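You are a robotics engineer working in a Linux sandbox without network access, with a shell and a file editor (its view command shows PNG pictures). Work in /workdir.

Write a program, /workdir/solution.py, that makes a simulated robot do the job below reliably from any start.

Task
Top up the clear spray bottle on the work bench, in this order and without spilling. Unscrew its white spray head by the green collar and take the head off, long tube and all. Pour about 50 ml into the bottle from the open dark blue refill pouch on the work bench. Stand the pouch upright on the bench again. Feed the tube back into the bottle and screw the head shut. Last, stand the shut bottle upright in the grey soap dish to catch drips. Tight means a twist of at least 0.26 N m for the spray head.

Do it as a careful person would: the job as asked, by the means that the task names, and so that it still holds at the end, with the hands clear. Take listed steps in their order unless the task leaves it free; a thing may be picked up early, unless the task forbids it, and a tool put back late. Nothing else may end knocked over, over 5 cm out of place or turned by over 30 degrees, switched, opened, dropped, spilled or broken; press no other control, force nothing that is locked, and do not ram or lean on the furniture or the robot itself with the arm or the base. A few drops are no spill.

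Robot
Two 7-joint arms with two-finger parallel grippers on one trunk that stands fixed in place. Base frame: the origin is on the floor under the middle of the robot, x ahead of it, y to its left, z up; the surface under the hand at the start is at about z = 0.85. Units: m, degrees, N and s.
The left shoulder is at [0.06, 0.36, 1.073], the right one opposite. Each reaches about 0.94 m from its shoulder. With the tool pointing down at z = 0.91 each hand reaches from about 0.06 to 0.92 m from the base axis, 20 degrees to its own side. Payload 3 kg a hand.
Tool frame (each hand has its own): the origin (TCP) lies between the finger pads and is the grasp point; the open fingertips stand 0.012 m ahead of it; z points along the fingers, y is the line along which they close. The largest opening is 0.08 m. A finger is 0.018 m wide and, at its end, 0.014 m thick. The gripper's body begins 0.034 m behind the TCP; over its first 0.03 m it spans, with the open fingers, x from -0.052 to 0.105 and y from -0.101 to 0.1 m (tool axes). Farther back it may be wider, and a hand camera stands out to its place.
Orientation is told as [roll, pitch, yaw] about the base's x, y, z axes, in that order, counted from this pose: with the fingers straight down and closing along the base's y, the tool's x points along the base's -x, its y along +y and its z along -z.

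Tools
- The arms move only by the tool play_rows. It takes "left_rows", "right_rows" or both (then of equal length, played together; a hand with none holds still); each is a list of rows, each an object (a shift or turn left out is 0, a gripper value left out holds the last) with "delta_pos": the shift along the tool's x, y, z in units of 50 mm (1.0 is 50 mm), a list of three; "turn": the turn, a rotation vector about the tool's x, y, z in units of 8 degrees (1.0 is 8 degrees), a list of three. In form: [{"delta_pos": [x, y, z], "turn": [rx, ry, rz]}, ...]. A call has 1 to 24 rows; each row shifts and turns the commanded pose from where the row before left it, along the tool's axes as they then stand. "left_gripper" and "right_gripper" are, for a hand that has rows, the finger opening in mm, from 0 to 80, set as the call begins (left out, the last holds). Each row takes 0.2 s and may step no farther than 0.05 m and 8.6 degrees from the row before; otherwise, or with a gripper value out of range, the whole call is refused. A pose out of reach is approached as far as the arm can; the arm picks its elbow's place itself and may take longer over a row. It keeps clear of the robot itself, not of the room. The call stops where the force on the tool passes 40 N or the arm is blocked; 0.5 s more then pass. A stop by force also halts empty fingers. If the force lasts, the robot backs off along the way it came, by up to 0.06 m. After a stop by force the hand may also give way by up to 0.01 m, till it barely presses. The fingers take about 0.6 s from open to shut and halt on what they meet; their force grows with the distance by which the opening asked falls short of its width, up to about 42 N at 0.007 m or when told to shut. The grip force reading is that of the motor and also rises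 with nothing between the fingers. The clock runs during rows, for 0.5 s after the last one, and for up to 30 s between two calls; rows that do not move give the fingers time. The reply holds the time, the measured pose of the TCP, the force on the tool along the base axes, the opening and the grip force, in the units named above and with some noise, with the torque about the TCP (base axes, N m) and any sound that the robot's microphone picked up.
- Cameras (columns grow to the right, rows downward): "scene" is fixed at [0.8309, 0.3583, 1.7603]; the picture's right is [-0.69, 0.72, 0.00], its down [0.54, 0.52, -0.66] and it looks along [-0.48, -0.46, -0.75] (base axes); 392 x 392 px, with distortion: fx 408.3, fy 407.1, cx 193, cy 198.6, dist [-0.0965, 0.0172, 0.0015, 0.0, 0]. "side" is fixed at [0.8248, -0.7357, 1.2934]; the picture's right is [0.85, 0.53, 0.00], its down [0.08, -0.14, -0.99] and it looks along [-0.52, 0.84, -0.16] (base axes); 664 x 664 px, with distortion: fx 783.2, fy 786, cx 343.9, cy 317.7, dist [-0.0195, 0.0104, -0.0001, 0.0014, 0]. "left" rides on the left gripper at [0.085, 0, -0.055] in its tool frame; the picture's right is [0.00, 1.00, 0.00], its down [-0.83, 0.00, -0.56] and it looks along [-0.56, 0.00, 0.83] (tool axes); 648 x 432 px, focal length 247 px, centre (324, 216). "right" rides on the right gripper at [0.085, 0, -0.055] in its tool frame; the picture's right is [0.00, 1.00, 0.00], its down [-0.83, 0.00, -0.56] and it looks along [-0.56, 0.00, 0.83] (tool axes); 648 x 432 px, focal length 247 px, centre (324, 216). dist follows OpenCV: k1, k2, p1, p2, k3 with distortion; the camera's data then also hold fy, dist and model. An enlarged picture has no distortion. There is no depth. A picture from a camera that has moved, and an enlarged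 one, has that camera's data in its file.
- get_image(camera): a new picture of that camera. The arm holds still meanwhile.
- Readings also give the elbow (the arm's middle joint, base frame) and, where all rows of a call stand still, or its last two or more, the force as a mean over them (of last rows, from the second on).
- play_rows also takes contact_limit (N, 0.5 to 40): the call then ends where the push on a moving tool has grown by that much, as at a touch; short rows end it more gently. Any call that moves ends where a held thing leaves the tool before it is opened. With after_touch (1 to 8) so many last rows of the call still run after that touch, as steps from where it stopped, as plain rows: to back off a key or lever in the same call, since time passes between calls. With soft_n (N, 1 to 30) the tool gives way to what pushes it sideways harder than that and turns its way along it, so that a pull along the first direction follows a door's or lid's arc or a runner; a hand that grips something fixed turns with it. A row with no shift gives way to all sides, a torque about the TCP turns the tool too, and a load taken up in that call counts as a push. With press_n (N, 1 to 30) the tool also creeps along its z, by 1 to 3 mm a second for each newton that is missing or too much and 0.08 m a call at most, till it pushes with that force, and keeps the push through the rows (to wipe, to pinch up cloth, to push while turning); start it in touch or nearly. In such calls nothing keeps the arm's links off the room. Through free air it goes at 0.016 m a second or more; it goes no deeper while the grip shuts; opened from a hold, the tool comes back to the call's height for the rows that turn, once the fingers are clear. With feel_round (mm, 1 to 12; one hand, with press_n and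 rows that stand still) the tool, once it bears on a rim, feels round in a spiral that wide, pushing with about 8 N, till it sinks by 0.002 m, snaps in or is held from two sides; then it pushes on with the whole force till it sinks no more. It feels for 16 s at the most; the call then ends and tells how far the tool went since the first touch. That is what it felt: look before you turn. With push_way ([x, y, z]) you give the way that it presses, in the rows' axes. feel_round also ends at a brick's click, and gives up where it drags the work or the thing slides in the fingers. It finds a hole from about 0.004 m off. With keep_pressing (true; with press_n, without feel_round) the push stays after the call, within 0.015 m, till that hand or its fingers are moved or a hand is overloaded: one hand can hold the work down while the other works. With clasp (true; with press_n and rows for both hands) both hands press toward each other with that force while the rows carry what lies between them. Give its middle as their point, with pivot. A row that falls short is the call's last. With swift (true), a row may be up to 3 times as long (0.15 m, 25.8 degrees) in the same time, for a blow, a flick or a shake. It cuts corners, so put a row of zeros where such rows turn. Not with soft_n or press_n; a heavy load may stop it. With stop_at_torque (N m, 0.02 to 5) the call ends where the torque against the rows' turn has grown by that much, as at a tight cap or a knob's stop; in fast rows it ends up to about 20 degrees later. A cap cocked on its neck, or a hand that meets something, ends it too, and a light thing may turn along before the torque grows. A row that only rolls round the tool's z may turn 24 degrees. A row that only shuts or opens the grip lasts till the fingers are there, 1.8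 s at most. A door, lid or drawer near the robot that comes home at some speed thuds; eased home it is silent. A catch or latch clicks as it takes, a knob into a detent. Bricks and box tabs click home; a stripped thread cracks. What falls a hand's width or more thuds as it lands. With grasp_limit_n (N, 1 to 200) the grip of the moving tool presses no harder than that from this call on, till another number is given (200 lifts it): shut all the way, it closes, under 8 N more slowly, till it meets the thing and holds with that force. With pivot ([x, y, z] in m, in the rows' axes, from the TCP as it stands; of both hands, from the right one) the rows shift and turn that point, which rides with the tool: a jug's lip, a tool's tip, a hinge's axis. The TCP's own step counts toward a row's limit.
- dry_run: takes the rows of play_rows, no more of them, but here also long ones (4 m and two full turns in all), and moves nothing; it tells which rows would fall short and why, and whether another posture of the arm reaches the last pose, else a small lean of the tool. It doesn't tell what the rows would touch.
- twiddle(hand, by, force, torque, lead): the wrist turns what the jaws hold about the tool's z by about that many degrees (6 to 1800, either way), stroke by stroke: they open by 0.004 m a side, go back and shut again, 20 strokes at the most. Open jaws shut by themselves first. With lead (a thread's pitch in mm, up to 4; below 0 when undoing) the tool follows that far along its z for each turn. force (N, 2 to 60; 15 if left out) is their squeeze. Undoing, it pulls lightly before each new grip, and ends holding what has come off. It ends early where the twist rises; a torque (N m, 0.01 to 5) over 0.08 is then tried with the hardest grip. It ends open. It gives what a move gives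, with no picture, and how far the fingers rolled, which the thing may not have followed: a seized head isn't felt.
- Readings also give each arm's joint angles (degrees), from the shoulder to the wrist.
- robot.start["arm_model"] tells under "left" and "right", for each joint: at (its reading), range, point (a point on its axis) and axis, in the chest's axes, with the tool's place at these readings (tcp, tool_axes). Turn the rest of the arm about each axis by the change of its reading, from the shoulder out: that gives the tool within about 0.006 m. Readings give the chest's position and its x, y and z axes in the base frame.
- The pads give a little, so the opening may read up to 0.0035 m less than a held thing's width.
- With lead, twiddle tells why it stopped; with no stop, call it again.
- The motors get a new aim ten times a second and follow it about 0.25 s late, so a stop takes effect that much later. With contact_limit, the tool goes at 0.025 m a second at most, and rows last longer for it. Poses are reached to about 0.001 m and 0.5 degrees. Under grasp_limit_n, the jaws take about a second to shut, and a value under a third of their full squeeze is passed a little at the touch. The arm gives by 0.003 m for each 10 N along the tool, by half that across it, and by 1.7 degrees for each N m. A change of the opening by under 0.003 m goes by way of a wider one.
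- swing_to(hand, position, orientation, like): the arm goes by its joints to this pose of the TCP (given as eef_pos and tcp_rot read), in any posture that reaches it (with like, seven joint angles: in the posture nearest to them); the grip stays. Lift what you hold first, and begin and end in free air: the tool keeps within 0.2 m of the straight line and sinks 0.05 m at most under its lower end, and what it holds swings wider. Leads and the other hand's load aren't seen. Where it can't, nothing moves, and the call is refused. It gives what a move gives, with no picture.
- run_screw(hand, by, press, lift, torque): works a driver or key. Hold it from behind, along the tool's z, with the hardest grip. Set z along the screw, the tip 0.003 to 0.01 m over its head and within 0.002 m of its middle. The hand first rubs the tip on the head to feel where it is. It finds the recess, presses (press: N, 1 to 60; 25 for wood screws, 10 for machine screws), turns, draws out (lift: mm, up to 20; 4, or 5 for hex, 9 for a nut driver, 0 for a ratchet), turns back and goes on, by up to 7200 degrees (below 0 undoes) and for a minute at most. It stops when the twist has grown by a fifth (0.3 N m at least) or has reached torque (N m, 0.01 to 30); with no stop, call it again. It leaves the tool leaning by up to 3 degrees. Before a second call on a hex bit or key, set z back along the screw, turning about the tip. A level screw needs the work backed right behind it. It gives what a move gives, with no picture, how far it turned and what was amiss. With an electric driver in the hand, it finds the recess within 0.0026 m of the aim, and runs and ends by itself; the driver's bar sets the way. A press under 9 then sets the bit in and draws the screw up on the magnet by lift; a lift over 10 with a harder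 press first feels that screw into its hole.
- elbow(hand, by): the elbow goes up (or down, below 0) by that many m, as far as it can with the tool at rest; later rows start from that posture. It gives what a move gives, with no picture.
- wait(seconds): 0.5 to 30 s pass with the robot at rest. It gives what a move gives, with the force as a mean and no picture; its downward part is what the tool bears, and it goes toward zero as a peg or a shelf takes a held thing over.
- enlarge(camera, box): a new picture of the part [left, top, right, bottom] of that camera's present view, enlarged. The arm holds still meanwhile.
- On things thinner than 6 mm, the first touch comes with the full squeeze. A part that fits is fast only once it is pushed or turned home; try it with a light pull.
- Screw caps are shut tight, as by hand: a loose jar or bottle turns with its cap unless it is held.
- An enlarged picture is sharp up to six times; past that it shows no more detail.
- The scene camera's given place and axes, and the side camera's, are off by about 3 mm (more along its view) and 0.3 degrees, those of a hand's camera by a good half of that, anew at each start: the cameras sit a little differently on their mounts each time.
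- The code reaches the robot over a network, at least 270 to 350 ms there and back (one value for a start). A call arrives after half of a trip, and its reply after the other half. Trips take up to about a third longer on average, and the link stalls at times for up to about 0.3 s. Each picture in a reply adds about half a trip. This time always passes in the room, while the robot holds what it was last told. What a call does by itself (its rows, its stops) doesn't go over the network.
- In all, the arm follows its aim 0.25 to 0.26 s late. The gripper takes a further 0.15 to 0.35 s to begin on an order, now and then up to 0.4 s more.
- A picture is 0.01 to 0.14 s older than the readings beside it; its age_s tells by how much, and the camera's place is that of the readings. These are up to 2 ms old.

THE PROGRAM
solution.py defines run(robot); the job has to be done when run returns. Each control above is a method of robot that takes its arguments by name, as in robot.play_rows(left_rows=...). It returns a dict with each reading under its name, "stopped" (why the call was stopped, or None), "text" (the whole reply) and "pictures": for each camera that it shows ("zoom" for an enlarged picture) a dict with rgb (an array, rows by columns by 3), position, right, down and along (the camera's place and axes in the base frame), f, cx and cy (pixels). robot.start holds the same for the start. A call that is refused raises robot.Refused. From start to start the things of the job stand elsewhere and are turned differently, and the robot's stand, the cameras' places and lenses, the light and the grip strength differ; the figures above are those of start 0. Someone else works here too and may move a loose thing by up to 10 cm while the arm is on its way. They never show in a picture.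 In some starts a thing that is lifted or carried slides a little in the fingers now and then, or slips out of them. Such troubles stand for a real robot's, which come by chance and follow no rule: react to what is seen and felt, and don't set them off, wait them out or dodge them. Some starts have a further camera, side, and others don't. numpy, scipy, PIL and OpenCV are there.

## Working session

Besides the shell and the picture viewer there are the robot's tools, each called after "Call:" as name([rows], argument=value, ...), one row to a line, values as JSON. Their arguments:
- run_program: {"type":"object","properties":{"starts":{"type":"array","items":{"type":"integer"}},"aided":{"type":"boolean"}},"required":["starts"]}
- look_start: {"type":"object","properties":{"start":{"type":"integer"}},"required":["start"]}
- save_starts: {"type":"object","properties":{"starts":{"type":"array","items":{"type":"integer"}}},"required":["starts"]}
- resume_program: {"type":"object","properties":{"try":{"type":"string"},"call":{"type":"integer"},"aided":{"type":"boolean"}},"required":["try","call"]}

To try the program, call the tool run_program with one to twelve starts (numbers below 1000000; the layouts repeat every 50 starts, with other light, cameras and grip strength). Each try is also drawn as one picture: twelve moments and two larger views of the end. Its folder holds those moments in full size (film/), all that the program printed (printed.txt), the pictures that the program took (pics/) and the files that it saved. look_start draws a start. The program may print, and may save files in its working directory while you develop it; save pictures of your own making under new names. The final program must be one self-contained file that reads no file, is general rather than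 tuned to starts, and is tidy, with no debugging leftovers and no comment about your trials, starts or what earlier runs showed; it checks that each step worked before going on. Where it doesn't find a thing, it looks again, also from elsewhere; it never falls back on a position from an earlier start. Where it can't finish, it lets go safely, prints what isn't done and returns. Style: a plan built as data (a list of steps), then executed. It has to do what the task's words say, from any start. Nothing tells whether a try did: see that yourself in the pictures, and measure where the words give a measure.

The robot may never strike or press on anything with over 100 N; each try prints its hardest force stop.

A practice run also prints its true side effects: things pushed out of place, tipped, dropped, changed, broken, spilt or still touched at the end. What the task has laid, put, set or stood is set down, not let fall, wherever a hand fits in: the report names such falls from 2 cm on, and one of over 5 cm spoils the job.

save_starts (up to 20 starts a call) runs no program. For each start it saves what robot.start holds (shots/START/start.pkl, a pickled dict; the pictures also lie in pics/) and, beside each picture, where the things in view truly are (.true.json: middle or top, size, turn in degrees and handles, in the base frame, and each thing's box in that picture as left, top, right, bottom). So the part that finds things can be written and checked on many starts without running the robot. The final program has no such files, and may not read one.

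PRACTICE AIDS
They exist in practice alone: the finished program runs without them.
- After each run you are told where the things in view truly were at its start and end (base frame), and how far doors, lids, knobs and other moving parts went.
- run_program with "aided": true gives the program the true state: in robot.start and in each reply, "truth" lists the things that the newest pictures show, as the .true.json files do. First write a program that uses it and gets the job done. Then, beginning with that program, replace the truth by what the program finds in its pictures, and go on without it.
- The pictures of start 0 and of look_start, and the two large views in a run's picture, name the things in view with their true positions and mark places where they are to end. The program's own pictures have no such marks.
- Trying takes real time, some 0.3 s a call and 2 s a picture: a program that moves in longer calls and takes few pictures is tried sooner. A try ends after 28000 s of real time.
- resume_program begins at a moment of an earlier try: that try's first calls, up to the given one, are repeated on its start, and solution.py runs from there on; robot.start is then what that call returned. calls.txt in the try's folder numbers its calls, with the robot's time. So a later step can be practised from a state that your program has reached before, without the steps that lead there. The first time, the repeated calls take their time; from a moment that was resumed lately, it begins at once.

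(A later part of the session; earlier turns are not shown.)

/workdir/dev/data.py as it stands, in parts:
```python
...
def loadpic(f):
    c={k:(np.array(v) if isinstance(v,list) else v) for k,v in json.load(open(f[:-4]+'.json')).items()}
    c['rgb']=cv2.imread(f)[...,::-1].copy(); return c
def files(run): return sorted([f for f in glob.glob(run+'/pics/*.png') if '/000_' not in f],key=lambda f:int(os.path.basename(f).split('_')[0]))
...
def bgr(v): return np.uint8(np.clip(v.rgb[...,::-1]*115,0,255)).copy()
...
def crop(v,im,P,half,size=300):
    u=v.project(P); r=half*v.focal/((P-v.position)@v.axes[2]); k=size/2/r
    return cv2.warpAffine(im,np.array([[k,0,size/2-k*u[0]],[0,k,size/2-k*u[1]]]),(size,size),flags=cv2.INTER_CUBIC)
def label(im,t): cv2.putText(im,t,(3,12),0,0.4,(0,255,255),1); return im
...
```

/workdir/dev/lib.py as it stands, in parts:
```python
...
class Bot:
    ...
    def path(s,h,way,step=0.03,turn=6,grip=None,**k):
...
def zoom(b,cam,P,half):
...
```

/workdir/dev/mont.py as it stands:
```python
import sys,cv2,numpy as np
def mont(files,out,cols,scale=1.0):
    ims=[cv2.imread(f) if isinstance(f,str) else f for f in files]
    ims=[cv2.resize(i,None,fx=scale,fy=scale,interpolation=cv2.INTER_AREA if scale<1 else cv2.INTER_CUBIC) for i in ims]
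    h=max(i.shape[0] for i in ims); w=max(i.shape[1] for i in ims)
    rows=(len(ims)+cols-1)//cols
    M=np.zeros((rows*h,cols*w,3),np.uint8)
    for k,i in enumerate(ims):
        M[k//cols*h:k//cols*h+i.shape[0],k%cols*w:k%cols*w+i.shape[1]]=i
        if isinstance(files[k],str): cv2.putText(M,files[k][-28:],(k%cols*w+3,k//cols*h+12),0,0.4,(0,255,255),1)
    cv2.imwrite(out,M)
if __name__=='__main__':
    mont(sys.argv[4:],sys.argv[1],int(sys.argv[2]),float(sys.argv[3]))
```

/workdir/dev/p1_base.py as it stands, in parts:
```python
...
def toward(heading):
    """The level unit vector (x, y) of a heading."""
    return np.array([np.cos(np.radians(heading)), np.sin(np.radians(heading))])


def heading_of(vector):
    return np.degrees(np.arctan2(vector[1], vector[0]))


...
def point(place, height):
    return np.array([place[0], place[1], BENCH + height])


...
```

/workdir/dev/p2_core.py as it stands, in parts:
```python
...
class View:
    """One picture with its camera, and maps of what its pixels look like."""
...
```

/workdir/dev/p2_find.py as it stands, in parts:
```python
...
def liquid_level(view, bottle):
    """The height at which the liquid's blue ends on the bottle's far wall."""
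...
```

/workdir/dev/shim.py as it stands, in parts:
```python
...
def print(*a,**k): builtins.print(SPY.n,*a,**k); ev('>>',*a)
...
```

Call:
run_program(starts=[40,41,42,43,44,45,46,47,48,49], aided=false)

```text
start 40: the program ran to its end; ended at 961 s after 470 calls; force stops 0; side effects: none; picture: runs/037_start40/film.png
truly, at the start (base frame, m): spray bottle middle [0.384, 0.1, 0.969], turned -90.0 degrees; open refill pouch middle [0.542, -0.075, 0.975], turned 88.0 degrees; bench top top [0.585, -0.02, 0.85], turned -90.0 degrees; soap dish middle [0.511, 0.107, 0.862], turned -98.0 degrees; spray head middle [0.384, 0.1, 0.999], turned -90.0 degrees; spray nozzle middle [0.384, 0.052, 1.12], turned to 90.0 degrees (shut 0.0, open 90.0); trigger middle [0.384, 0.067, 1.088], turned to -0.0 degrees (shut 0.0, open 19.0)
truly, at the end (base frame, m): spray bottle middle [0.512, 0.109, 0.978], turned -93.0 degrees; open refill pouch middle [0.365, -0.48, 0.975], turned 79.0 degrees; bench top top [0.585, -0.02, 0.85], turned -90.0 degrees; soap dish middle [0.511, 0.107, 0.862], turned -98.0 degrees; spray head middle [0.512, 0.109, 1.009], turned -94.0 degrees
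truly, parts that move: spray nozzle turns from 0 (shut) to 90 (open) degrees: 90 at the start, 90 to 90 on the way, 90 at the end; trigger turns from 0 (shut) to 19 (open) degrees: -0 at the start, -0 to -0 on the way, -0 at the end; middle bench drawer slides from 0 (shut) to 340 (open) mm: 0 at the start, 0 to 0 on the way, 0 at the end; right bench drawer slides from 0 (shut) to 340 (open) mm: 0 at the start, 0 to 0 on the way, 0 at the end
Setback: the right hand has lost its hold.
Setback: the right hand has lost its hold.
Done: poured about 48 ml.

start 41: the program ran to its end; ended at 856 s after 436 calls; force stops 0; side effects: none; picture: runs/037_start41/film.png
truly, at the start (base frame, m): spray bottle middle [0.43, -0.042, 0.969], turned -90.0 degrees; open refill pouch middle [0.475, -0.146, 0.975], turned 178.0 degrees; bench top top [0.585, -0.07, 0.85], turned -90.0 degrees; soap dish middle [0.606, 0.103, 0.862], turned -18.0 degrees; spray nozzle middle [0.43, -0.09, 1.12], turned to 90.0 degrees (shut 0.0, open 90.0); spray head middle [0.43, -0.043, 0.999], turned -90.0 degrees; trigger middle [0.43, -0.076, 1.088], turned to -0.0 degrees (shut 0.0, open 19.0)
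truly, at the end (base frame, m): spray bottle middle [0.609, 0.105, 0.978], turned -11.0 degrees; open refill pouch middle [0.404, -0.413, 0.975], turned 81.0 degrees; bench top top [0.585, -0.07, 0.85], turned -90.0 degrees; soap dish middle [0.606, 0.103, 0.862], turned -18.0 degrees
truly, parts that move: spray nozzle turns from 0 (shut) to 90 (open) degrees: 90 at the start, 90 to 90 on the way, 90 at the end; trigger turns from 0 (shut) to 19 (open) degrees: -0 at the start, -0 to -0 on the way, -0 at the end; middle bench drawer slides from 0 (shut) to 340 (open) mm: 0 at the start, 0 to 0 on the way, 0 at the end; right bench drawer slides from 0 (shut) to 340 (open) mm: 0 at the start, 0 to 0 on the way, 0 at the end; soap dispenser pump slides from 0 (shut) to 13 (open) mm: -0 at the start, -0 to -0 on the way, -0 at the end
Setback: a move of the right hand was stopped: stopped in row 7 (right hand): the held thing left the tool; the commanded pose is now the measured one.
Done: poured about 51 ml.

start 42: the program ran to its end; ended at 756 s after 388 calls; force stops 0; side effects: none; picture: runs/037_start42/film.png
truly, at the start (base frame, m): spray bottle middle [0.403, 0.15, 0.969], turned -90.0 degrees; open refill pouch middle [0.416, -0.197, 0.975], turned -79.0 degrees; bench top top [0.585, 0.03, 0.85], turned -90.0 degrees; soap dish middle [0.524, 0.163, 0.862], turned -38.0 degrees; spray head middle [0.403, 0.149, 0.999], turned -90.0 degrees; spray nozzle middle [0.403, 0.102, 1.12], turned to 90.0 degrees (shut 0.0, open 90.0); trigger middle [0.403, 0.116, 1.088], turned to -0.0 degrees (shut 0.0, open 19.0); soda crystals tub middle [0.87, 0.38, 1.405], turned -89.0 degrees; lid middle [0.87, 0.38, 1.466], turned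 -89.0 degrees; junior shampoo bottle middle [0.87, 0.22, 1.439], turned -80.0 degrees; junior shampoo bottle flip lid middle [0.87, 0.22, 1.542], turned to -0.0 degrees (shut 0.0, open 150.0)
truly, at the end (base frame, m): spray bottle middle [0.523, 0.162, 0.978], turned -30.0 degrees; open refill pouch middle [0.381, -0.434, 0.975], turned 81.0 degrees; bench top top [0.585, 0.03, 0.85], turned -90.0 degrees; soap dish middle [0.524, 0.163, 0.862], turned -38.0 degrees; spray head middle [0.523, 0.162, 1.009], turned -37.0 degrees; spray nozzle middle [0.561, 0.133, 1.129], turned to 90.0 degrees (shut 0.0, open 90.0); trigger middle [0.549, 0.142, 1.098], turned to -0.0 degrees (shut 0.0, open 19.0)
truly, parts that move: spray nozzle turns from 0 (shut) to 90 (open) degrees: 90 at the start, 90 to 90 on the way, 90 at the end; trigger turns from 0 (shut) to 19 (open) degrees: -0 at the start, -0 to -0 on the way, -0 at the end; junior shampoo bottle flip lid turns from 0 (shut) to 150 (open) degrees: -0 at the start, -0 to -0 on the way, -0 at the end; middle bench drawer slides from 0 (shut) to 340 (open) mm: 0 at the start, 0 to 0 on the way, 0 at the end; right bench drawer slides from 0 (shut) to 340 (open) mm: 0 at the start, 0 to 0 on the way, 0 at the end
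Done: poured about 51 ml.

start 43: the program ran to its end; ended at 826 s after 419 calls; force stops 0; side effects: none; picture: runs/037_start43/film.png
truly, at the start (base frame, m): spray bottle middle [0.533, 0.1, 0.969], turned -90.0 degrees; open refill pouch middle [0.343, -0.084, 0.975], turned 10.0 degrees; bench top top [0.635, -0.02, 0.85], turned -90.0 degrees; soap dish middle [0.723, 0.192, 0.862], turned -89.0 degrees; spray head middle [0.533, 0.1, 0.999], turned -90.0 degrees; spray nozzle middle [0.533, 0.052, 1.12], turned to 90.0 degrees (shut 0.0, open 90.0); trigger middle [0.533, 0.067, 1.088], turned to -0.0 degrees (shut 0.0, open 19.0); soda crystals tub middle [0.92, 0.33, 1.405], turned -89.0 degrees; junior shampoo bottle middle [0.92, 0.17, 1.439], turned -80.0 degrees; lid middle [0.92, 0.33, 1.466], turned -89.0 degrees
truly, at the end (base frame, m): spray bottle middle [0.724, 0.194, 0.978], turned -84.0 degrees; open refill pouch middle [0.4, -0.416, 0.975], turned 81.0 degrees; bench top top [0.635, -0.02, 0.85], turned -90.0 degrees; soap dish middle [0.723, 0.192, 0.862], turned -88.0 degrees
truly, parts that move: spray nozzle turns from 0 (shut) to 90 (open) degrees: 90 at the start, 90 to 90 on the way, 90 at the end; trigger turns from 0 (shut) to 19 (open) degrees: -0 at the start, -0 to -0 on the way, -0 at the end; middle bench drawer slides from 0 (shut) to 340 (open) mm: 0 at the start, 0 to 0 on the way, 0 at the end; right bench drawer slides from 0 (shut) to 340 (open) mm: 0 at the start, 0 to 0 on the way, 0 at the end; soap dispenser pump slides from 0 (shut) to 13 (open) mm: -0 at the start, -0 to -0 on the way, -0 at the end
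Done: poured about 52 ml.

start 44: the program ran to its end; ended at 818 s after 419 calls; force stops 0; side effects: none; picture: runs/037_start44/film.png
truly, at the start (base frame, m): spray bottle middle [0.43, 0.142, 0.969], turned -90.0 degrees; open refill pouch middle [0.399, -0.302, 0.975], turned -91.0 degrees; bench top top [0.585, -0.02, 0.85], turned -90.0 degrees; soap dish middle [0.594, 0.041, 0.862], turned -115.0 degrees; spray nozzle middle [0.43, 0.094, 1.12], turned to 90.0 degrees (shut 0.0, open 90.0); spray head middle [0.43, 0.141, 0.999], turned -90.0 degrees; trigger middle [0.43, 0.108, 1.088], turned to -0.0 degrees (shut 0.0, open 19.0); junior shampoo bottle middle [0.87, 0.17, 1.439], turned -80.0 degrees; lid middle [0.87, -0.19, 1.39], turned -80.0 degrees; clay mask jar middle [0.87, -0.19, 1.367], turned -80.0 degrees; mouthwash bottle middle [0.87, -0.06, 1.448], turned -89.0 degrees
truly, at the end (base frame, m): spray bottle middle [0.595, 0.039, 0.978], turned -97.0 degrees; open refill pouch middle [0.393, -0.413, 0.975], turned 82.0 degrees; bench top top [0.585, -0.02, 0.85], turned -90.0 degrees; soap dish middle [0.594, 0.041, 0.862], turned -115.0 degrees
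truly, parts that move: spray nozzle turns from 0 (shut) to 90 (open) degrees: 90 at the start, 90 to 90 on the way, 90 at the end; trigger turns from 0 (shut) to 19 (open) degrees: -0 at the start, -0 to -0 on the way, -0 at the end; right bench drawer slides from 0 (shut) to 340 (open) mm: 0 at the start, 0 to 0 on the way, 0 at the end; middle bench drawer slides from 0 (shut) to 340 (open) mm: 0 at the start, 0 to 0 on the way, 0 at the end
Done: poured about 51 ml.

start 45: the program ran to its end; ended at 776 s after 386 calls; force stops 0; side effects: none; picture: runs/037_start45/film.png
truly, at the start (base frame, m): spray bottle middle [0.43, 0.095, 0.969], turned -90.0 degrees; open refill pouch middle [0.428, -0.343, 0.975], turned -129.0 degrees; bench top top [0.585, -0.07, 0.85], turned -90.0 degrees; soap dish middle [0.609, -0.059, 0.862], turned 40.0 degrees; spray head middle [0.43, 0.095, 0.999], turned -90.0 degrees; spray nozzle middle [0.43, 0.047, 1.12], turned to 90.0 degrees (shut 0.0, open 90.0); trigger middle [0.43, 0.062, 1.088], turned to -0.0 degrees (shut 0.0, open 19.0); junior shampoo bottle middle [0.87, 0.12, 1.439], turned -80.0 degrees; soda crystals tub middle [0.87, 0.28, 1.405], turned -89.0 degrees; mouthwash bottle middle [0.87, -0.11, 1.448], turned -89.0 degrees; shower gel bottle middle [0.87, 0.01, 1.43], turned -98.0 degrees
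truly, at the end (base frame, m): spray bottle middle [0.608, -0.057, 0.978], turned -123.0 degrees; open refill pouch middle [0.391, -0.411, 0.975], turned 81.0 degrees; bench top top [0.585, -0.07, 0.85], turned -90.0 degrees; soap dish middle [0.609, -0.059, 0.862], turned 40.0 degrees
truly, parts that move: spray nozzle turns from 0 (shut) to 90 (open) degrees: 90 at the start, 90 to 90 on the way, 90 at the end; trigger turns from 0 (shut) to 19 (open) degrees: -0 at the start, -0 to -0 on the way, -0 at the end; right bench drawer slides from 0 (shut) to 340 (open) mm: 0 at the start, 0 to 0 on the way, 0 at the end; middle bench drawer slides from 0 (shut) to 340 (open) mm: 0 at the start, 0 to 0 on the way, 0 at the end
Done: poured about 51 ml.

start 46: the program ran to its end; ended at 744 s after 371 calls; force stops 0; side effects: none; picture: runs/037_start46/film.png
truly, at the start (base frame, m): spray bottle middle [0.43, 0.152, 0.969], turned -90.0 degrees; open refill pouch middle [0.32, -0.141, 0.975], turned 167.0 degrees; bench top top [0.585, -0.02, 0.85], turned -90.0 degrees; soap dish middle [0.535, 0.019, 0.862], turned -107.0 degrees; spray head middle [0.43, 0.152, 0.999], turned -90.0 degrees; spray nozzle middle [0.43, 0.104, 1.12], turned to 90.0 degrees (shut 0.0, open 90.0); trigger middle [0.43, 0.119, 1.088], turned to -0.0 degrees (shut 0.0, open 19.0)
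truly, at the end (base frame, m): spray bottle middle [0.542, 0.02, 0.978], turned -101.0 degrees; open refill pouch middle [0.386, -0.403, 0.975], turned 79.0 degrees; bench top top [0.585, -0.02, 0.85], turned -90.0 degrees; soap dish middle [0.535, 0.019, 0.862], turned -107.0 degrees
truly, parts that move: spray nozzle turns from 0 (shut) to 90 (open) degrees: 90 at the start, 90 to 90 on the way, 90 at the end; trigger turns from 0 (shut) to 19 (open) degrees: -0 at the start, -0 to -0 on the way, -0 at the end; middle bench drawer slides from 0 (shut) to 340 (open) mm: 0 at the start, 0 to 0 on the way, 0 at the end; right bench drawer slides from 0 (shut) to 340 (open) mm: 0 at the start, 0 to 0 on the way, 0 at the end
Done: poured about 49 ml.

start 47: the program ran to its end; ended at 802 s after 391 calls; force stops 0; side effects: none; picture: runs/037_start47/film.png
truly, at the start (base frame, m): spray bottle middle [0.471, 0.05, 0.969], turned -90.0 degrees; open refill pouch middle [0.417, -0.293, 0.975], turned -29.0 degrees; bench top top [0.585, -0.07, 0.85], turned -90.0 degrees; soap dish middle [0.665, -0.061, 0.862], turned 67.0 degrees; spray nozzle middle [0.471, 0.002, 1.12], turned to 90.0 degrees (shut 0.0, open 90.0); spray head middle [0.471, 0.049, 0.999], turned -90.0 degrees; trigger middle [0.471, 0.016, 1.088], turned to -0.0 degrees (shut 0.0, open 19.0)
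truly, at the end (base frame, m): spray bottle middle [0.665, -0.061, 0.978], turned -114.0 degrees; open refill pouch middle [0.401, -0.415, 0.975], turned 81.0 degrees; bench top top [0.585, -0.07, 0.85], turned -90.0 degrees; soap dish middle [0.665, -0.061, 0.862], turned 67.0 degrees
truly, parts that move: spray nozzle turns from 0 (shut) to 90 (open) degrees: 90 at the start, 90 to 90 on the way, 90 at the end; trigger turns from 0 (shut) to 19 (open) degrees: -0 at the start, -0 to -0 on the way, -0 at the end; middle bench drawer slides from 0 (shut) to 340 (open) mm: 0 at the start, 0 to 0 on the way, 0 at the end; right bench drawer slides from 0 (shut) to 340 (open) mm: 0 at the start, 0 to 0 on the way, 0 at the end; left bench drawer slides from 0 (shut) to 340 (open) mm: 0 at the start, 0 to 0 on the way, 0 at the end
Done: poured about 50 ml.

start 48: the program ran to its end; ended at 840 s after 420 calls; force stops 0; side effects: none; picture: runs/037_start48/film.png
truly, at the start (base frame, m): spray bottle middle [0.43, 0.039, 0.969], turned -90.0 degrees; open refill pouch middle [0.485, -0.363, 0.975], turned -99.0 degrees; bench top top [0.585, -0.02, 0.85], turned -90.0 degrees; soap dish middle [0.572, 0.114, 0.862], turned -153.0 degrees; spray nozzle middle [0.43, -0.009, 1.12], turned to 90.0 degrees (shut 0.0, open 90.0); spray head middle [0.43, 0.039, 0.999], turned -90.0 degrees; trigger middle [0.43, 0.006, 1.088], turned to -0.0 degrees (shut 0.0, open 19.0); clay mask jar middle [0.87, -0.19, 1.367], turned -80.0 degrees; lid middle [0.87, -0.19, 1.39], turned -80.0 degrees; mouthwash bottle middle [0.87, -0.06, 1.448], turned -89.0 degrees
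truly, at the end (base frame, m): spray bottle middle [0.573, 0.111, 0.978], turned -137.0 degrees; open refill pouch middle [0.404, -0.41, 0.975], turned 82.0 degrees; bench top top [0.585, -0.02, 0.85], turned -90.0 degrees; soap dish middle [0.572, 0.114, 0.862], turned -153.0 degrees
truly, parts that move: spray nozzle turns from 0 (shut) to 90 (open) degrees: 90 at the start, 90 to 90 on the way, 90 at the end; trigger turns from 0 (shut) to 19 (open) degrees: -0 at the start, -0 to -0 on the way, -0 at the end; right bench drawer slides from 0 (shut) to 340 (open) mm: 0 at the start, 0 to 0 on the way, 0 at the end; middle bench drawer slides from 0 (shut) to 340 (open) mm: 0 at the start, 0 to 0 on the way, 0 at the end
Setback: the pouch has slid in the fingers.
Done: poured about 51 ml.

start 49: the program ran to its end; ended at 805 s after 415 calls; force stops 0; side effects: none; picture: runs/037_start49/film.png
truly, at the start (base frame, m): spray bottle middle [0.58, -0.004, 0.969], turned -90.0 degrees; open refill pouch middle [0.759, -0.077, 0.975], turned -141.0 degrees; bench top top [0.735, -0.07, 0.85], turned -90.0 degrees; soap dish middle [0.688, 0.122, 0.862], turned -23.0 degrees; spray nozzle middle [0.58, -0.052, 1.12], turned to 90.0 degrees (shut 0.0, open 90.0); spray head middle [0.58, -0.004, 0.999], turned -90.0 degrees; trigger middle [0.58, -0.037, 1.088], turned to -0.0 degrees (shut 0.0, open 19.0)
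truly, at the end (base frame, m): spray bottle middle [0.691, 0.12, 0.978], turned -13.0 degrees; open refill pouch middle [0.462, -0.415, 0.975], turned 81.0 degrees; bench top top [0.735, -0.07, 0.85], turned -90.0 degrees; soap dish middle [0.688, 0.122, 0.862], turned -23.0 degrees
truly, parts that move: spray nozzle turns from 0 (shut) to 90 (open) degrees: 90 at the start, 90 to 90 on the way, 90 at the end; trigger turns from 0 (shut) to 19 (open) degrees: -0 at the start, -0 to -0 on the way, -0 at the end; middle bench drawer slides from 0 (shut) to 340 (open) mm: 0 at the start, 0 to 0 on the way, 0 at the end; right bench drawer slides from 0 (shut) to 340 (open) mm: 0 at the start, 0 to 0 on the way, 0 at the end; left bench drawer slides from 0 (shut) to 340 (open) mm: 0 at the start, 0 to 0 on the way, 0 at the end
Setback: the pouch is not seen where it was expected.
Done: poured about 49 ml.
```

```bash
cd /workdir; ls runs/037_start40 runs/037_start40/film; head -c 1500 runs/037_start40/calls.txt; ls runs/037_start40/pics/*.png | xargs -n1 basename | tr '\n' ' '; echo; ls runs/037_start49/pics/*.png | xargs -n1 basename | tr '\n' ' '
```

```text
runs/037_start40:
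calls.txt
film
film.png
pics
printed.txt
solution.py

runs/037_start40/film:
00_0s.png
01_45s.png
02_87s.png
03_133s.png
04_170s.png
05_239s.png
06_301s.png
07_425s.png
08_531s.png
09_727s.png
10_848s.png
11_961s.png
1 2.2 s play_rows
2 2.6 s get_image
3 5.2 s play_rows
4 5.6 s get_image
5 8.3 s play_rows
6 8.7 s get_image
7 11.2 s play_rows
8 11.6 s get_image
9 25.2 s play_rows
10 25.5 s dry_run
11 29.3 s play_rows
12 29.8 s get_image
13 33.4 s play_rows
14 35.1 s play_rows
15 37.0 s play_rows
16 38.8 s play_rows
17 40.2 s play_rows
18 41.7 s wait
19 43.8 s play_rows
20 45.2 s play_rows
21 45.6 s get_image
22 49.4 s play_rows
23 49.8 s get_image
24 52.4 s play_rows
25 52.8 s get_image
26 55.3 s play_rows
27 55.7 s get_image
28 69.4 s play_rows
29 69.9 s dry_run
30 73.4 s play_rows
31 73.9 s get_image
32 77.3 s play_rows
33 79.0 s play_rows
34 80.9 s play_rows
35 86.5 s play_rows
36 88.1 s play_rows
37 91.8 s play_rows
38 94.0 s play_rows
39 95.7 s play_rows
40 97.2 s play_rows
41 98.7 s wait
42 100.8 s play_rows
43 101.2 s get_image
44 105.8 s play_rows
45 109.5 s play_rows
46 113.8 s play_rows
47 114.4 s get_image
48 116.2 s dry_run
49 119.1 s play_rows
50 119.6 s enlarge
51 122.9 s play_rows
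52 124.6 s play_rows
53 126.5 s play_rows
54 128.9 s play_rows
55 132.8 s play_rows
56 135.1 s play_rows
57 136.6 s play_rows
58 138.1 s play_rows
59 139.6 s wait
60 141.8 s play_rows
61 142.2 s enlarge
62 144.3 s play_rows
63 148.2 s play_rows
64 150.2 s play_rows
65 150.7 s enlarge
66 153.5 s play_rows
67 155.9 s play_rows
68 158.3 s play_rows
69 158.7 s enlarge
70 161.9 s play_rows
71 163.7 s play_rows
72 170.0 s play_rows
73 171.5 s play_rows
74 173.0 s play_rows
75 174.4 s wait
76 176.5 s play000_left.png 000_right.png 000_scene.png 000_side.png 002_left.png 005_right.png 007_left.png 010_right.png 015_right.png 027_left.png 029_right.png 032_left.png 034_right.png 039_right.png 055_right.png 061_left.png 064_zoom.png 078_zoom.png 083_zoom.png 088_zoom.png 106_zoom.png 112_zoom.png 124_zoom.png 141_zoom.png 147_zoom.png 158_zoom.png 174_zoom.png 176_zoom.png 179_right.png 181_right.png 191_right.png 193_right.png 195_right.png 199_zoom.png 201_zoom.png 203_right.png 206_right.png 210_zoom.png 211_zoom.png 216_zoom.png 217_zoom.png 219_zoom.png 220_zoom.png 224_zoom.png 225_zoom.png 226_zoom.png 231_zoom.png 232_zoom.png 233_zoom.png 237_zoom.png 238_zoom.png 239_zoom.png 243_zoom.png 244_zoom.png 245_zoom.png 250_zoom.png 251_zoom.png 252_zoom.png 256_zoom.png 257_zoom.png 258_zoom.png 262_zoom.png 279_right.png 283_zoom.png 285_zoom.png 289_zoom.png 291_zoom.png 295_zoom.png 297_zoom.png 344_zoom.png 362_zoom.png 367_zoom.png 402_zoom.png 420_zoom.png 425_zoom.png 457_left.png 459_right.png 461_left.png 463_right.png 467_left.png 491_zoom.png 495_left.png 509_left.png 511_right.png 519_zoom.png 
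000_left.png 000_right.png 000_scene.png 000_side.png 002_left.png 004_right.png 007_left.png 010_right.png 016_right.png 035_right.png 037_left.png 040_right.png 042_left.png 045_right.png 051_left.png 054_zoom.png 068_zoom.png 073_zoom.png 079_zoom.png 098_zoom.png 104_zoom.png 116_zoom.png 133_zoom.png 139_zoom.png 150_zoom.png 167_zoom.png 169_zoom.png 171_right.png 174_right.png 178_zoom.png 179_zoom.png 184_zoom.png 185_zoom.png 187_zoom.png 188_zoom.png 193_zoom.png 194_zoom.png 195_zoom.png 199_zoom.png 200_zoom.png 201_zoom.png 206_zoom.png 207_zoom.png 208_zoom.png 212_zoom.png 213_zoom.png 214_zoom.png 218_zoom.png 219_zoom.png 220_zoom.png 225_zoom.png 226_zoom.png 227_zoom.png 231_zoom.png 248_right.png 253_zoom.png 255_zoom.png 259_zoom.png 261_zoom.png 299_zoom.png 317_zoom.png 323_zoom.png 337_zoom.png 355_zoom.png 360_zoom.png 393_left.png 395_right.png 397_left.png 399_right.png 402_left.png 432_zoom.png 436_left.png 452_left.png 454_right.png 462_zoom.png 
```

View /workdir/runs/037_start40/film.png

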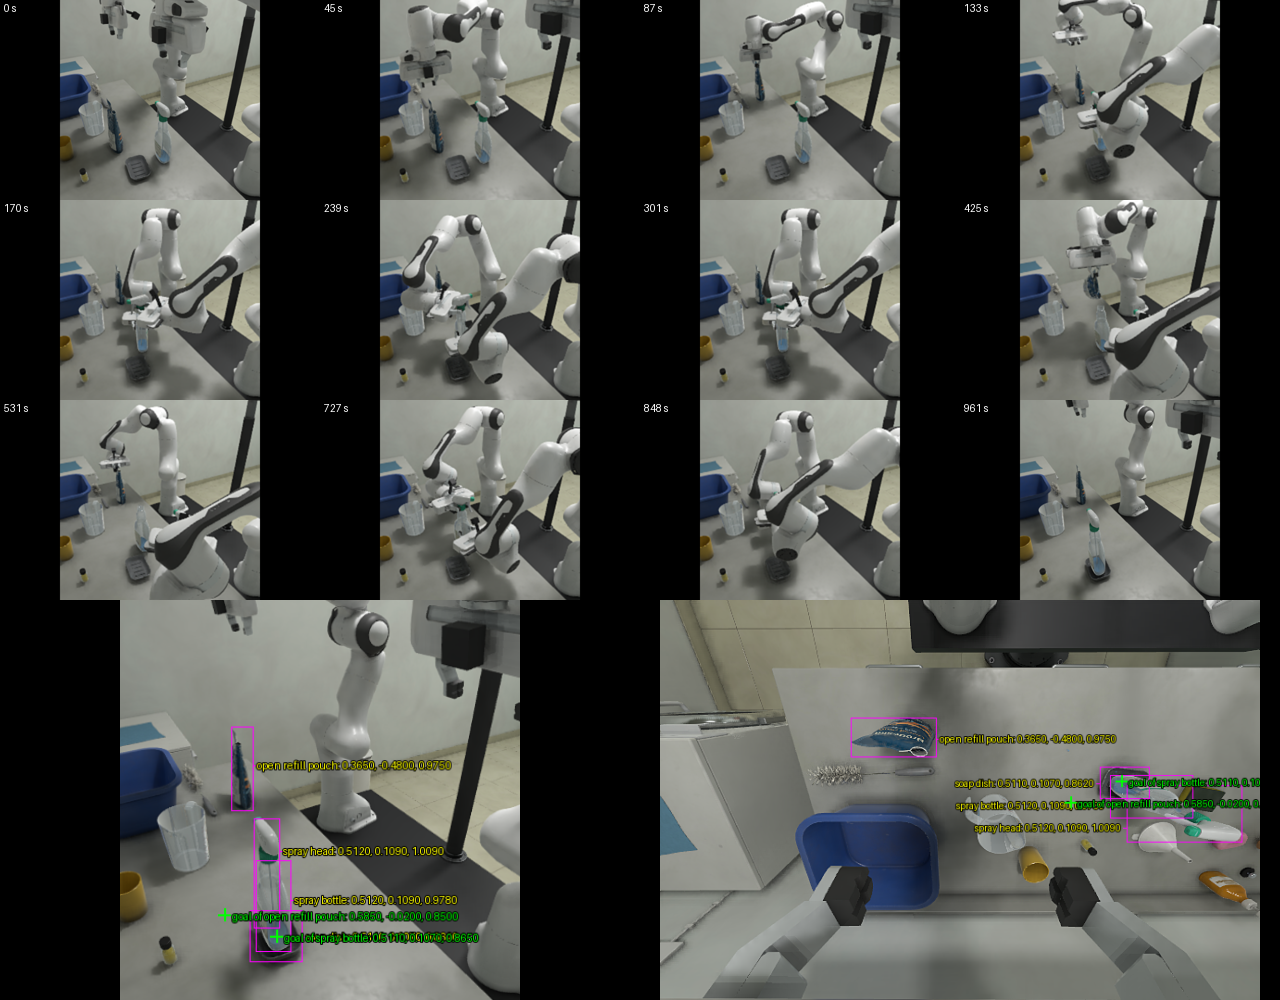

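```bash
cd /workdir; cat > dev/t_end.py <<'P'
import sys; sys.path.insert(0,'/workdir/dev')
from data import *
rows=[]
for run in sorted(glob.glob('/workdir/runs/'+sys.argv[1])):
    end=cv2.resize(cv2.imread(sorted(glob.glob(run+'/film/*.png'))[-1]),(250,250))
    Z=[loadpic(f) for f in files(run) if 'zoom' in f]
    # level pictures: left camera at its watch pose, aimed low
    def aim(p):
        d=p['along']+p['right']*(p['rgb'].shape[1]/2-p['cx'])/p['f']+p['down']*(p['rgb'].shape[0]/2-p['cy'])/p['f']; return d/norm(d)
    L=[p for p in Z if abs(heading_of(p['along'])+135)<4 and abs(p['position'][2]-1.215)<0.01 and aim(p)[2]<-0.6]
    def sq(p):
        im=p['rgb'][...,::-1]; h,w=im.shape[:2]; return cv2.resize(im[:,(w-h)//2:(w+h)//2],(125,125),interpolation=cv2.INTER_AREA)
    last=Z[-1]
    rows.append(label(np.vstack([end,np.hstack([sq(L[0]),sq(L[-1])]),cv2.resize(last['rgb'][...,::-1],(250,167),interpolation=cv2.INTER_AREA)]).copy(),run.split('start')[1]))
n=(len(rows)+1)//2
cv2.imwrite('tmp/a.png',np.vstack([np.hstack(rows[:n]),np.hstack(rows[-n:])]))
P
python3 dev/t_end.py '037*'; python3 - <<'P'
import cv2,numpy as np
r='/workdir/runs/037_start49/pics/'
cv2.imwrite('/workdir/tmp/b.png',np.hstack([cv2.imread(r+f) for f in('035_right.png','040_right.png')]))
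P
sed -n 9,36p runs/037_start49/calls.txt | tr '\n' ';'
```

```text
9 24.4 s play_rows;10 24.7 s dry_run;11 25.1 s dry_run;12 28.5 s play_rows;13 28.8 s get_image;14 32.8 s play_rows;15 34.2 s play_rows;16 36.0 s play_rows;17 41.5 s play_rows;18 46.5 s play_rows;19 51.5 s play_rows;20 55.2 s play_rows;21 57.3 s play_rows;22 58.9 s play_rows;23 60.3 s play_rows;24 61.7 s wait;25 63.7 s play_rows;26 64.0 s get_image;27 66.2 s play_rows;28 66.5 s get_image;29 70.8 s play_rows;30 71.2 s get_image;31 73.7 s play_rows;32 74.0 s get_image;33 76.4 s play_rows;34 76.7 s get_image;35 89.2 s play_rows;36 93.2 s play_rows;
```

View /workdir/tmp/a.png

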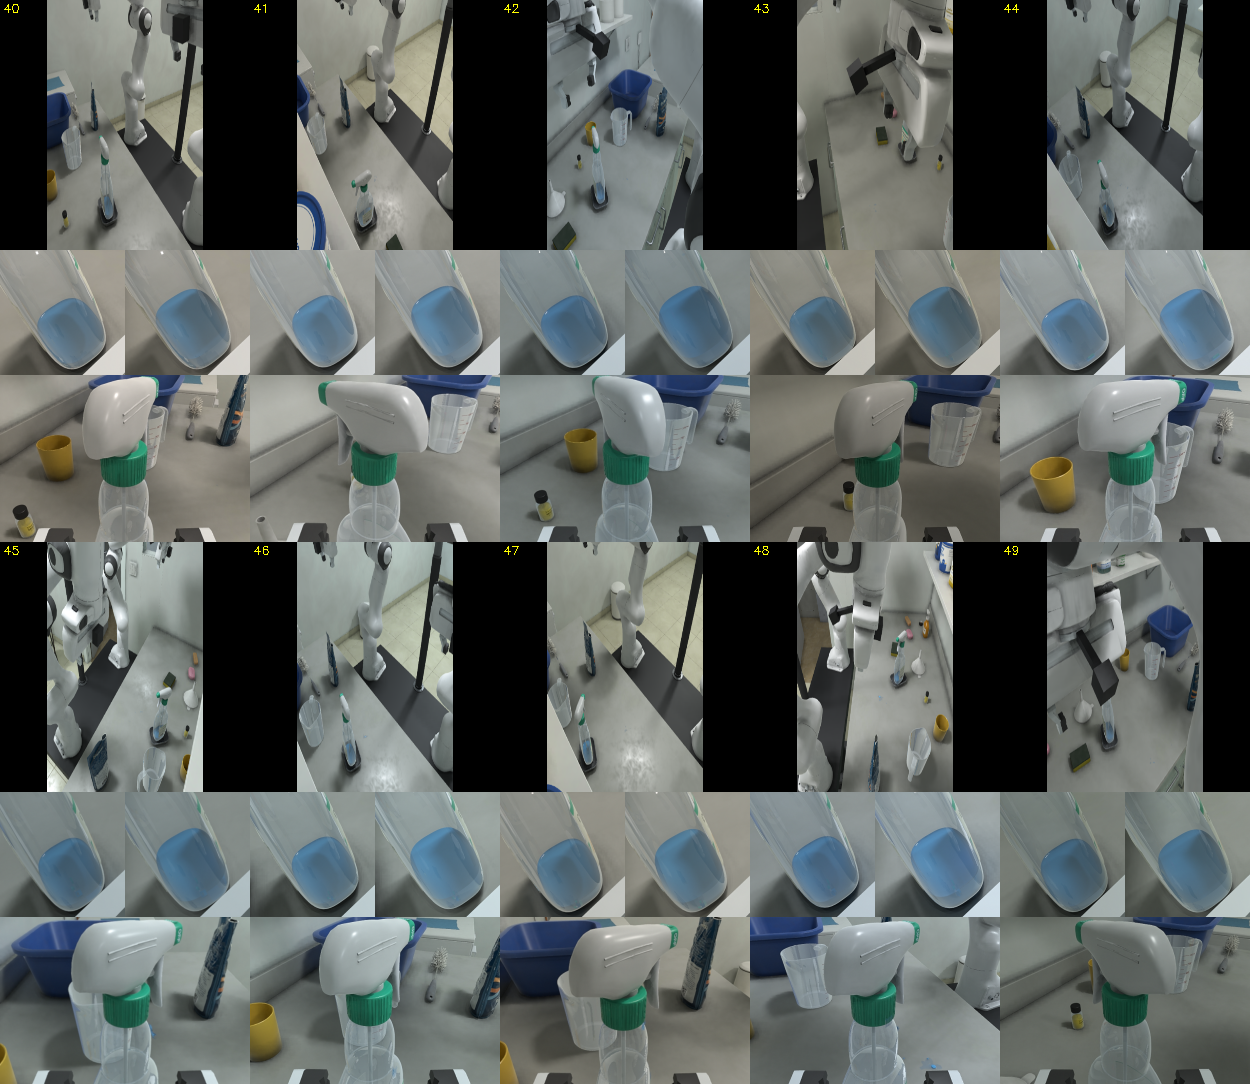

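View /workdir/tmp/b.png

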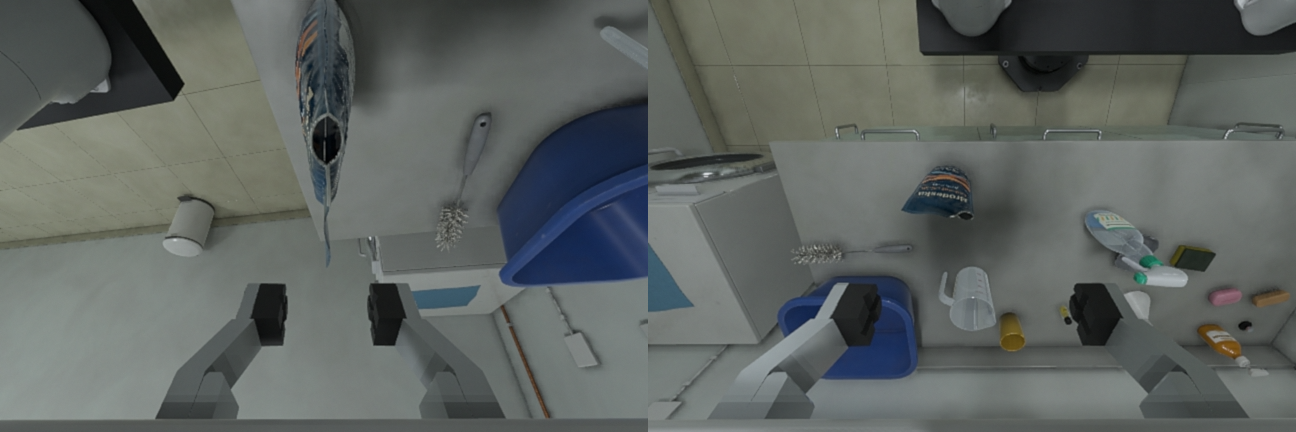

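```bash
cd /workdir; cat > dev/t_spill.py <<'P'
import sys; sys.path.insert(0,'/workdir/dev')
from data import *
# the bench round the pouring place, from the last survey's right view
ims=[]
for run in sorted(glob.glob('/workdir/runs/'+sys.argv[1])):
    F=files(run); Z=[loadpic(f) for f in F if 'zoom' in f]
    W=[p for p in Z if abs(heading_of(p['along'])+135)<4 and abs(p['position'][2]-1.215)<0.01]
    if not W: continue
    b=W[0]['position'][:2]+0.055*toward(-135)-(-0.039,0.261)
    R=[p for p in (loadpic(f) for f in F if 'right' in f) if abs(p['position'][1]+0.14)<0.01 and p['position'][2]>1.4][-1]
    v=View(R,1/np.median(R['rgb'].reshape(-1,3),axis=0),np.zeros(3))
    ims.append(label(crop(v,bgr(v),point(b,0),0.13,250),run.split('start')[1]))
n=int(sys.argv[2]); ims+=[0*ims[0]]*(-len(ims)%n)
cv2.imwrite('tmp/a.png',np.vstack([np.hstack(ims[i:i+n]) for i in range(0,len(ims),n)]))
P
python3 dev/t_spill.py '03[67]*' 6; python3 - <<'P'
import cv2,numpy as np,glob
cv2.imwrite('/workdir/tmp/b.png',np.hstack([cv2.imread(sorted(glob.glob(f'/workdir/runs/037_start{s}/pics/*zoom.png'))[-1])[:430] for s in(45,48)]))
P
```

```text
(no output)
```

View /workdir/tmp/a.png

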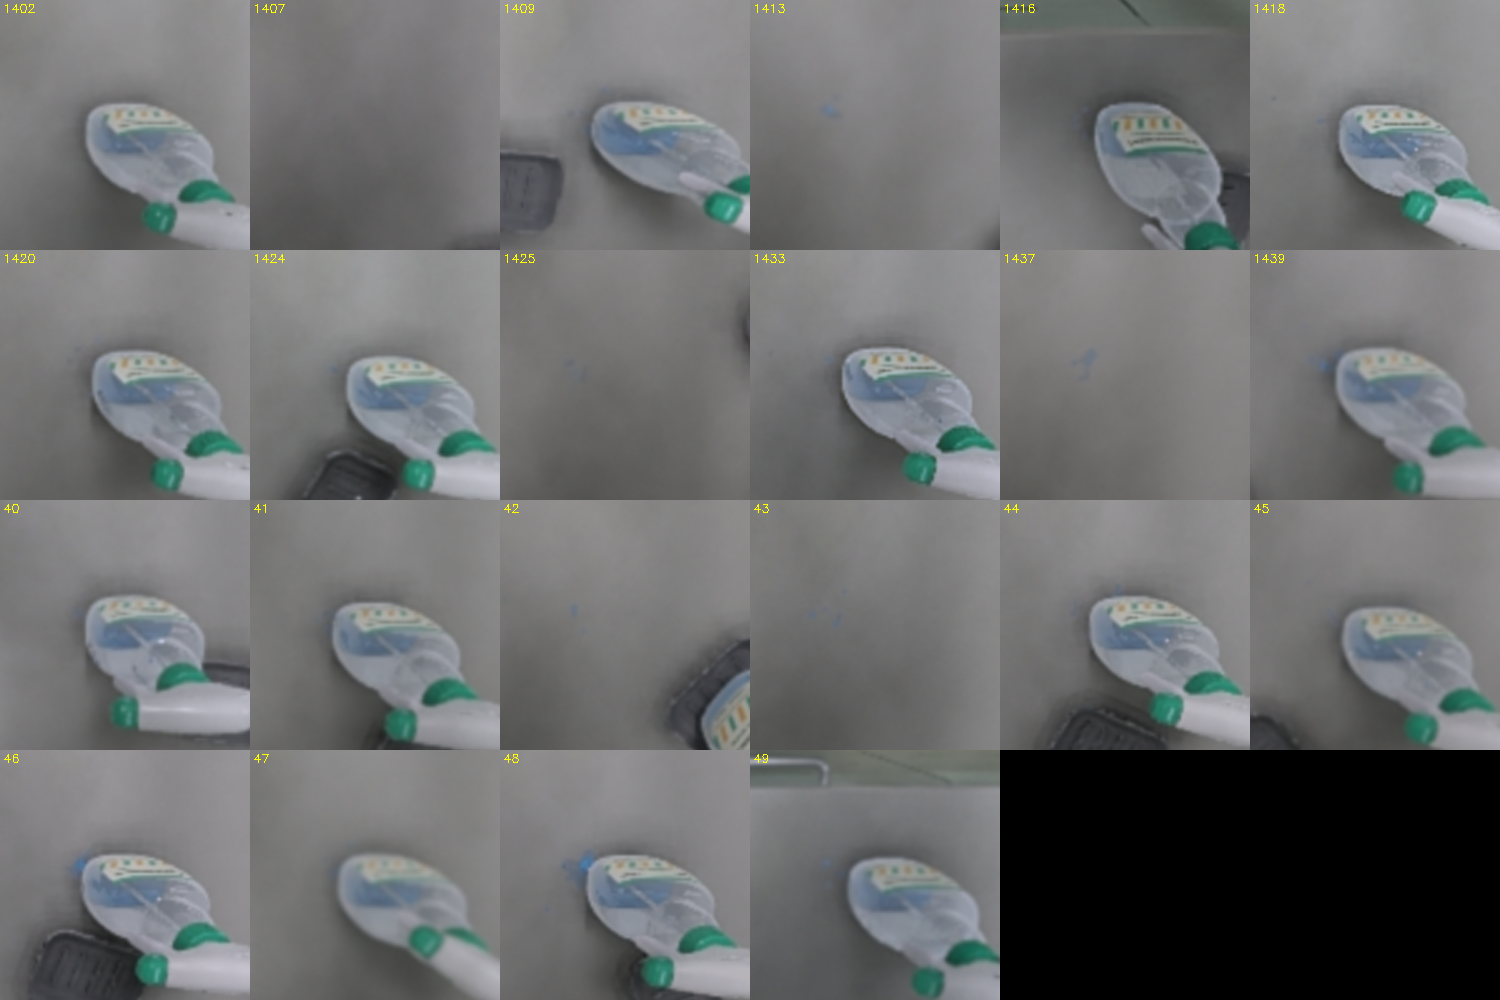

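View /workdir/tmp/b.png

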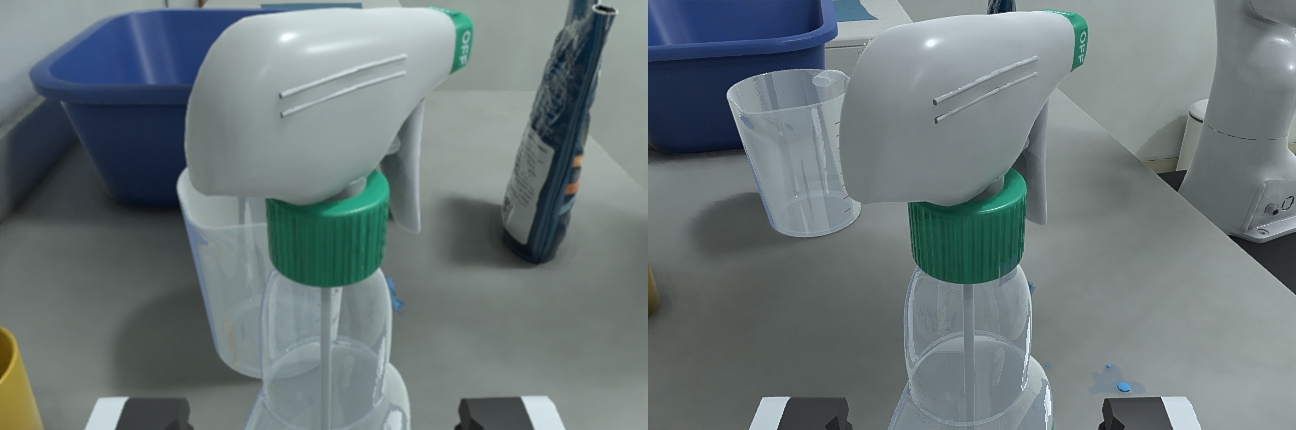

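```bash
cd /workdir; cat > tmp/t5.py <<'P'
import sys; sys.path.insert(0,'/workdir/dev')
from data import *
rows=[]
for s in (48,46,47):
    run=f'/workdir/runs/037_start{s}'
    Z=[loadpic(f) for f in files(run) if 'zoom' in f]
    def aim(p):
        d=p['along']+p['right']*(p['rgb'].shape[1]/2-p['cx'])/p['f']+p['down']*(p['rgb'].shape[0]/2-p['cy'])/p['f']; return d/norm(d)
    W=[p for p in Z if abs(heading_of(p['along'])+135)<4 and abs(p['position'][2]-1.215)<0.01]
    N=[p for p in W if aim(p)[2]>-0.6]; L=[p for p in W if aim(p)[2]<-0.6]
    b=W[0]['position'][:2]+0.055*toward(-135)-(-0.039,0.261)
    c=loadpic(run+'/pics/000_left.png'); bal=1/np.median(c['rgb'].reshape(-1,3),axis=0)
    print(s,np.diff([3200*liquid_level(View(p,bal,np.zeros(3)),np.r_[b,90,0]) for p in L]))
    def sq(p):
        im=p['rgb'][...,::-1]; h,w=im.shape[:2]; return cv2.resize(im[:,(w-h)//2:(w+h)//2],(330,330),interpolation=cv2.INTER_AREA)
    rows.append(np.hstack([sq(p) for p in (N[1],N[3],N[-2],N[-1])]))
cv2.imwrite('tmp/a.png',np.vstack(rows))
P
python3 tmp/t5.py; grep -n "by weight" runs/*/printed.txt | cut -c1-120 | tail -30
```

```text
48 [ 0.   1.   4.8  8.6  8.6  0.  10.9 11.2  5.4]
46 [-0.3  0.6  5.4  9.9  9.3 12.2 11.2]
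47 [ 0.   0.6  6.1  9.9  9.9 12.2 11.8]
runs/014_start1/printed.txt:33:by weight 44.0876656472987 by level 47.006666666666675
runs/015_start16/printed.txt:4:80.0 -0.1; 82.0 0.0; 84.0 1.5; 86.0 7.6; 87.5 17.2; 88.4 25.1; 89.6 39.5; 89.9 43.6; 90.8
runs/015_start18/printed.txt:4:80.0 2.5; 81.9 2.4; 83.9 2.9; 85.9 7.7; 87.5 16.1; 88.7 29.5; 89.1 36.4; 90.4 47.1; 89.7 
runs/020_start0/printed.txt:1:198 [by weight 46.2] 343 Done: poured about 50 ml.
runs/020_start1/printed.txt:1:198 [by weight 34.1] 350 Done: poured about 50 ml.
runs/020_start12/printed.txt:1:194 [by weight 36.5] 222 Setback: the collar is not seen where it was expected.
runs/020_start16/printed.txt:1:213 [by weight 43.2] 311 Setback: the soap dish is not seen near where it was.
runs/020_start18/printed.txt:1:213 [by weight 62.4] 355 Done: poured about 51 ml.
runs/020_start2/printed.txt:1:198 [by weight 49.6] 332 Done: poured about 51 ml.
runs/020_start20/printed.txt:1:199 [by weight 55.9] 337 Done: poured about 50 ml.
runs/020_start23/printed.txt:2:219 [by weight 48.6] 367 Done: poured about 50 ml.
runs/020_start25/printed.txt:2:166 [by weight 6.6] 186 Setback: the right hand has lost its hold.
runs/020_start25/printed.txt:3:262 [by weight 54.0] 399 Setback: the bottle has slid in the fingers.
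runs/020_start37/printed.txt:1:199 [by weight 39.1] 329 Done: poured about 50 ml.
```

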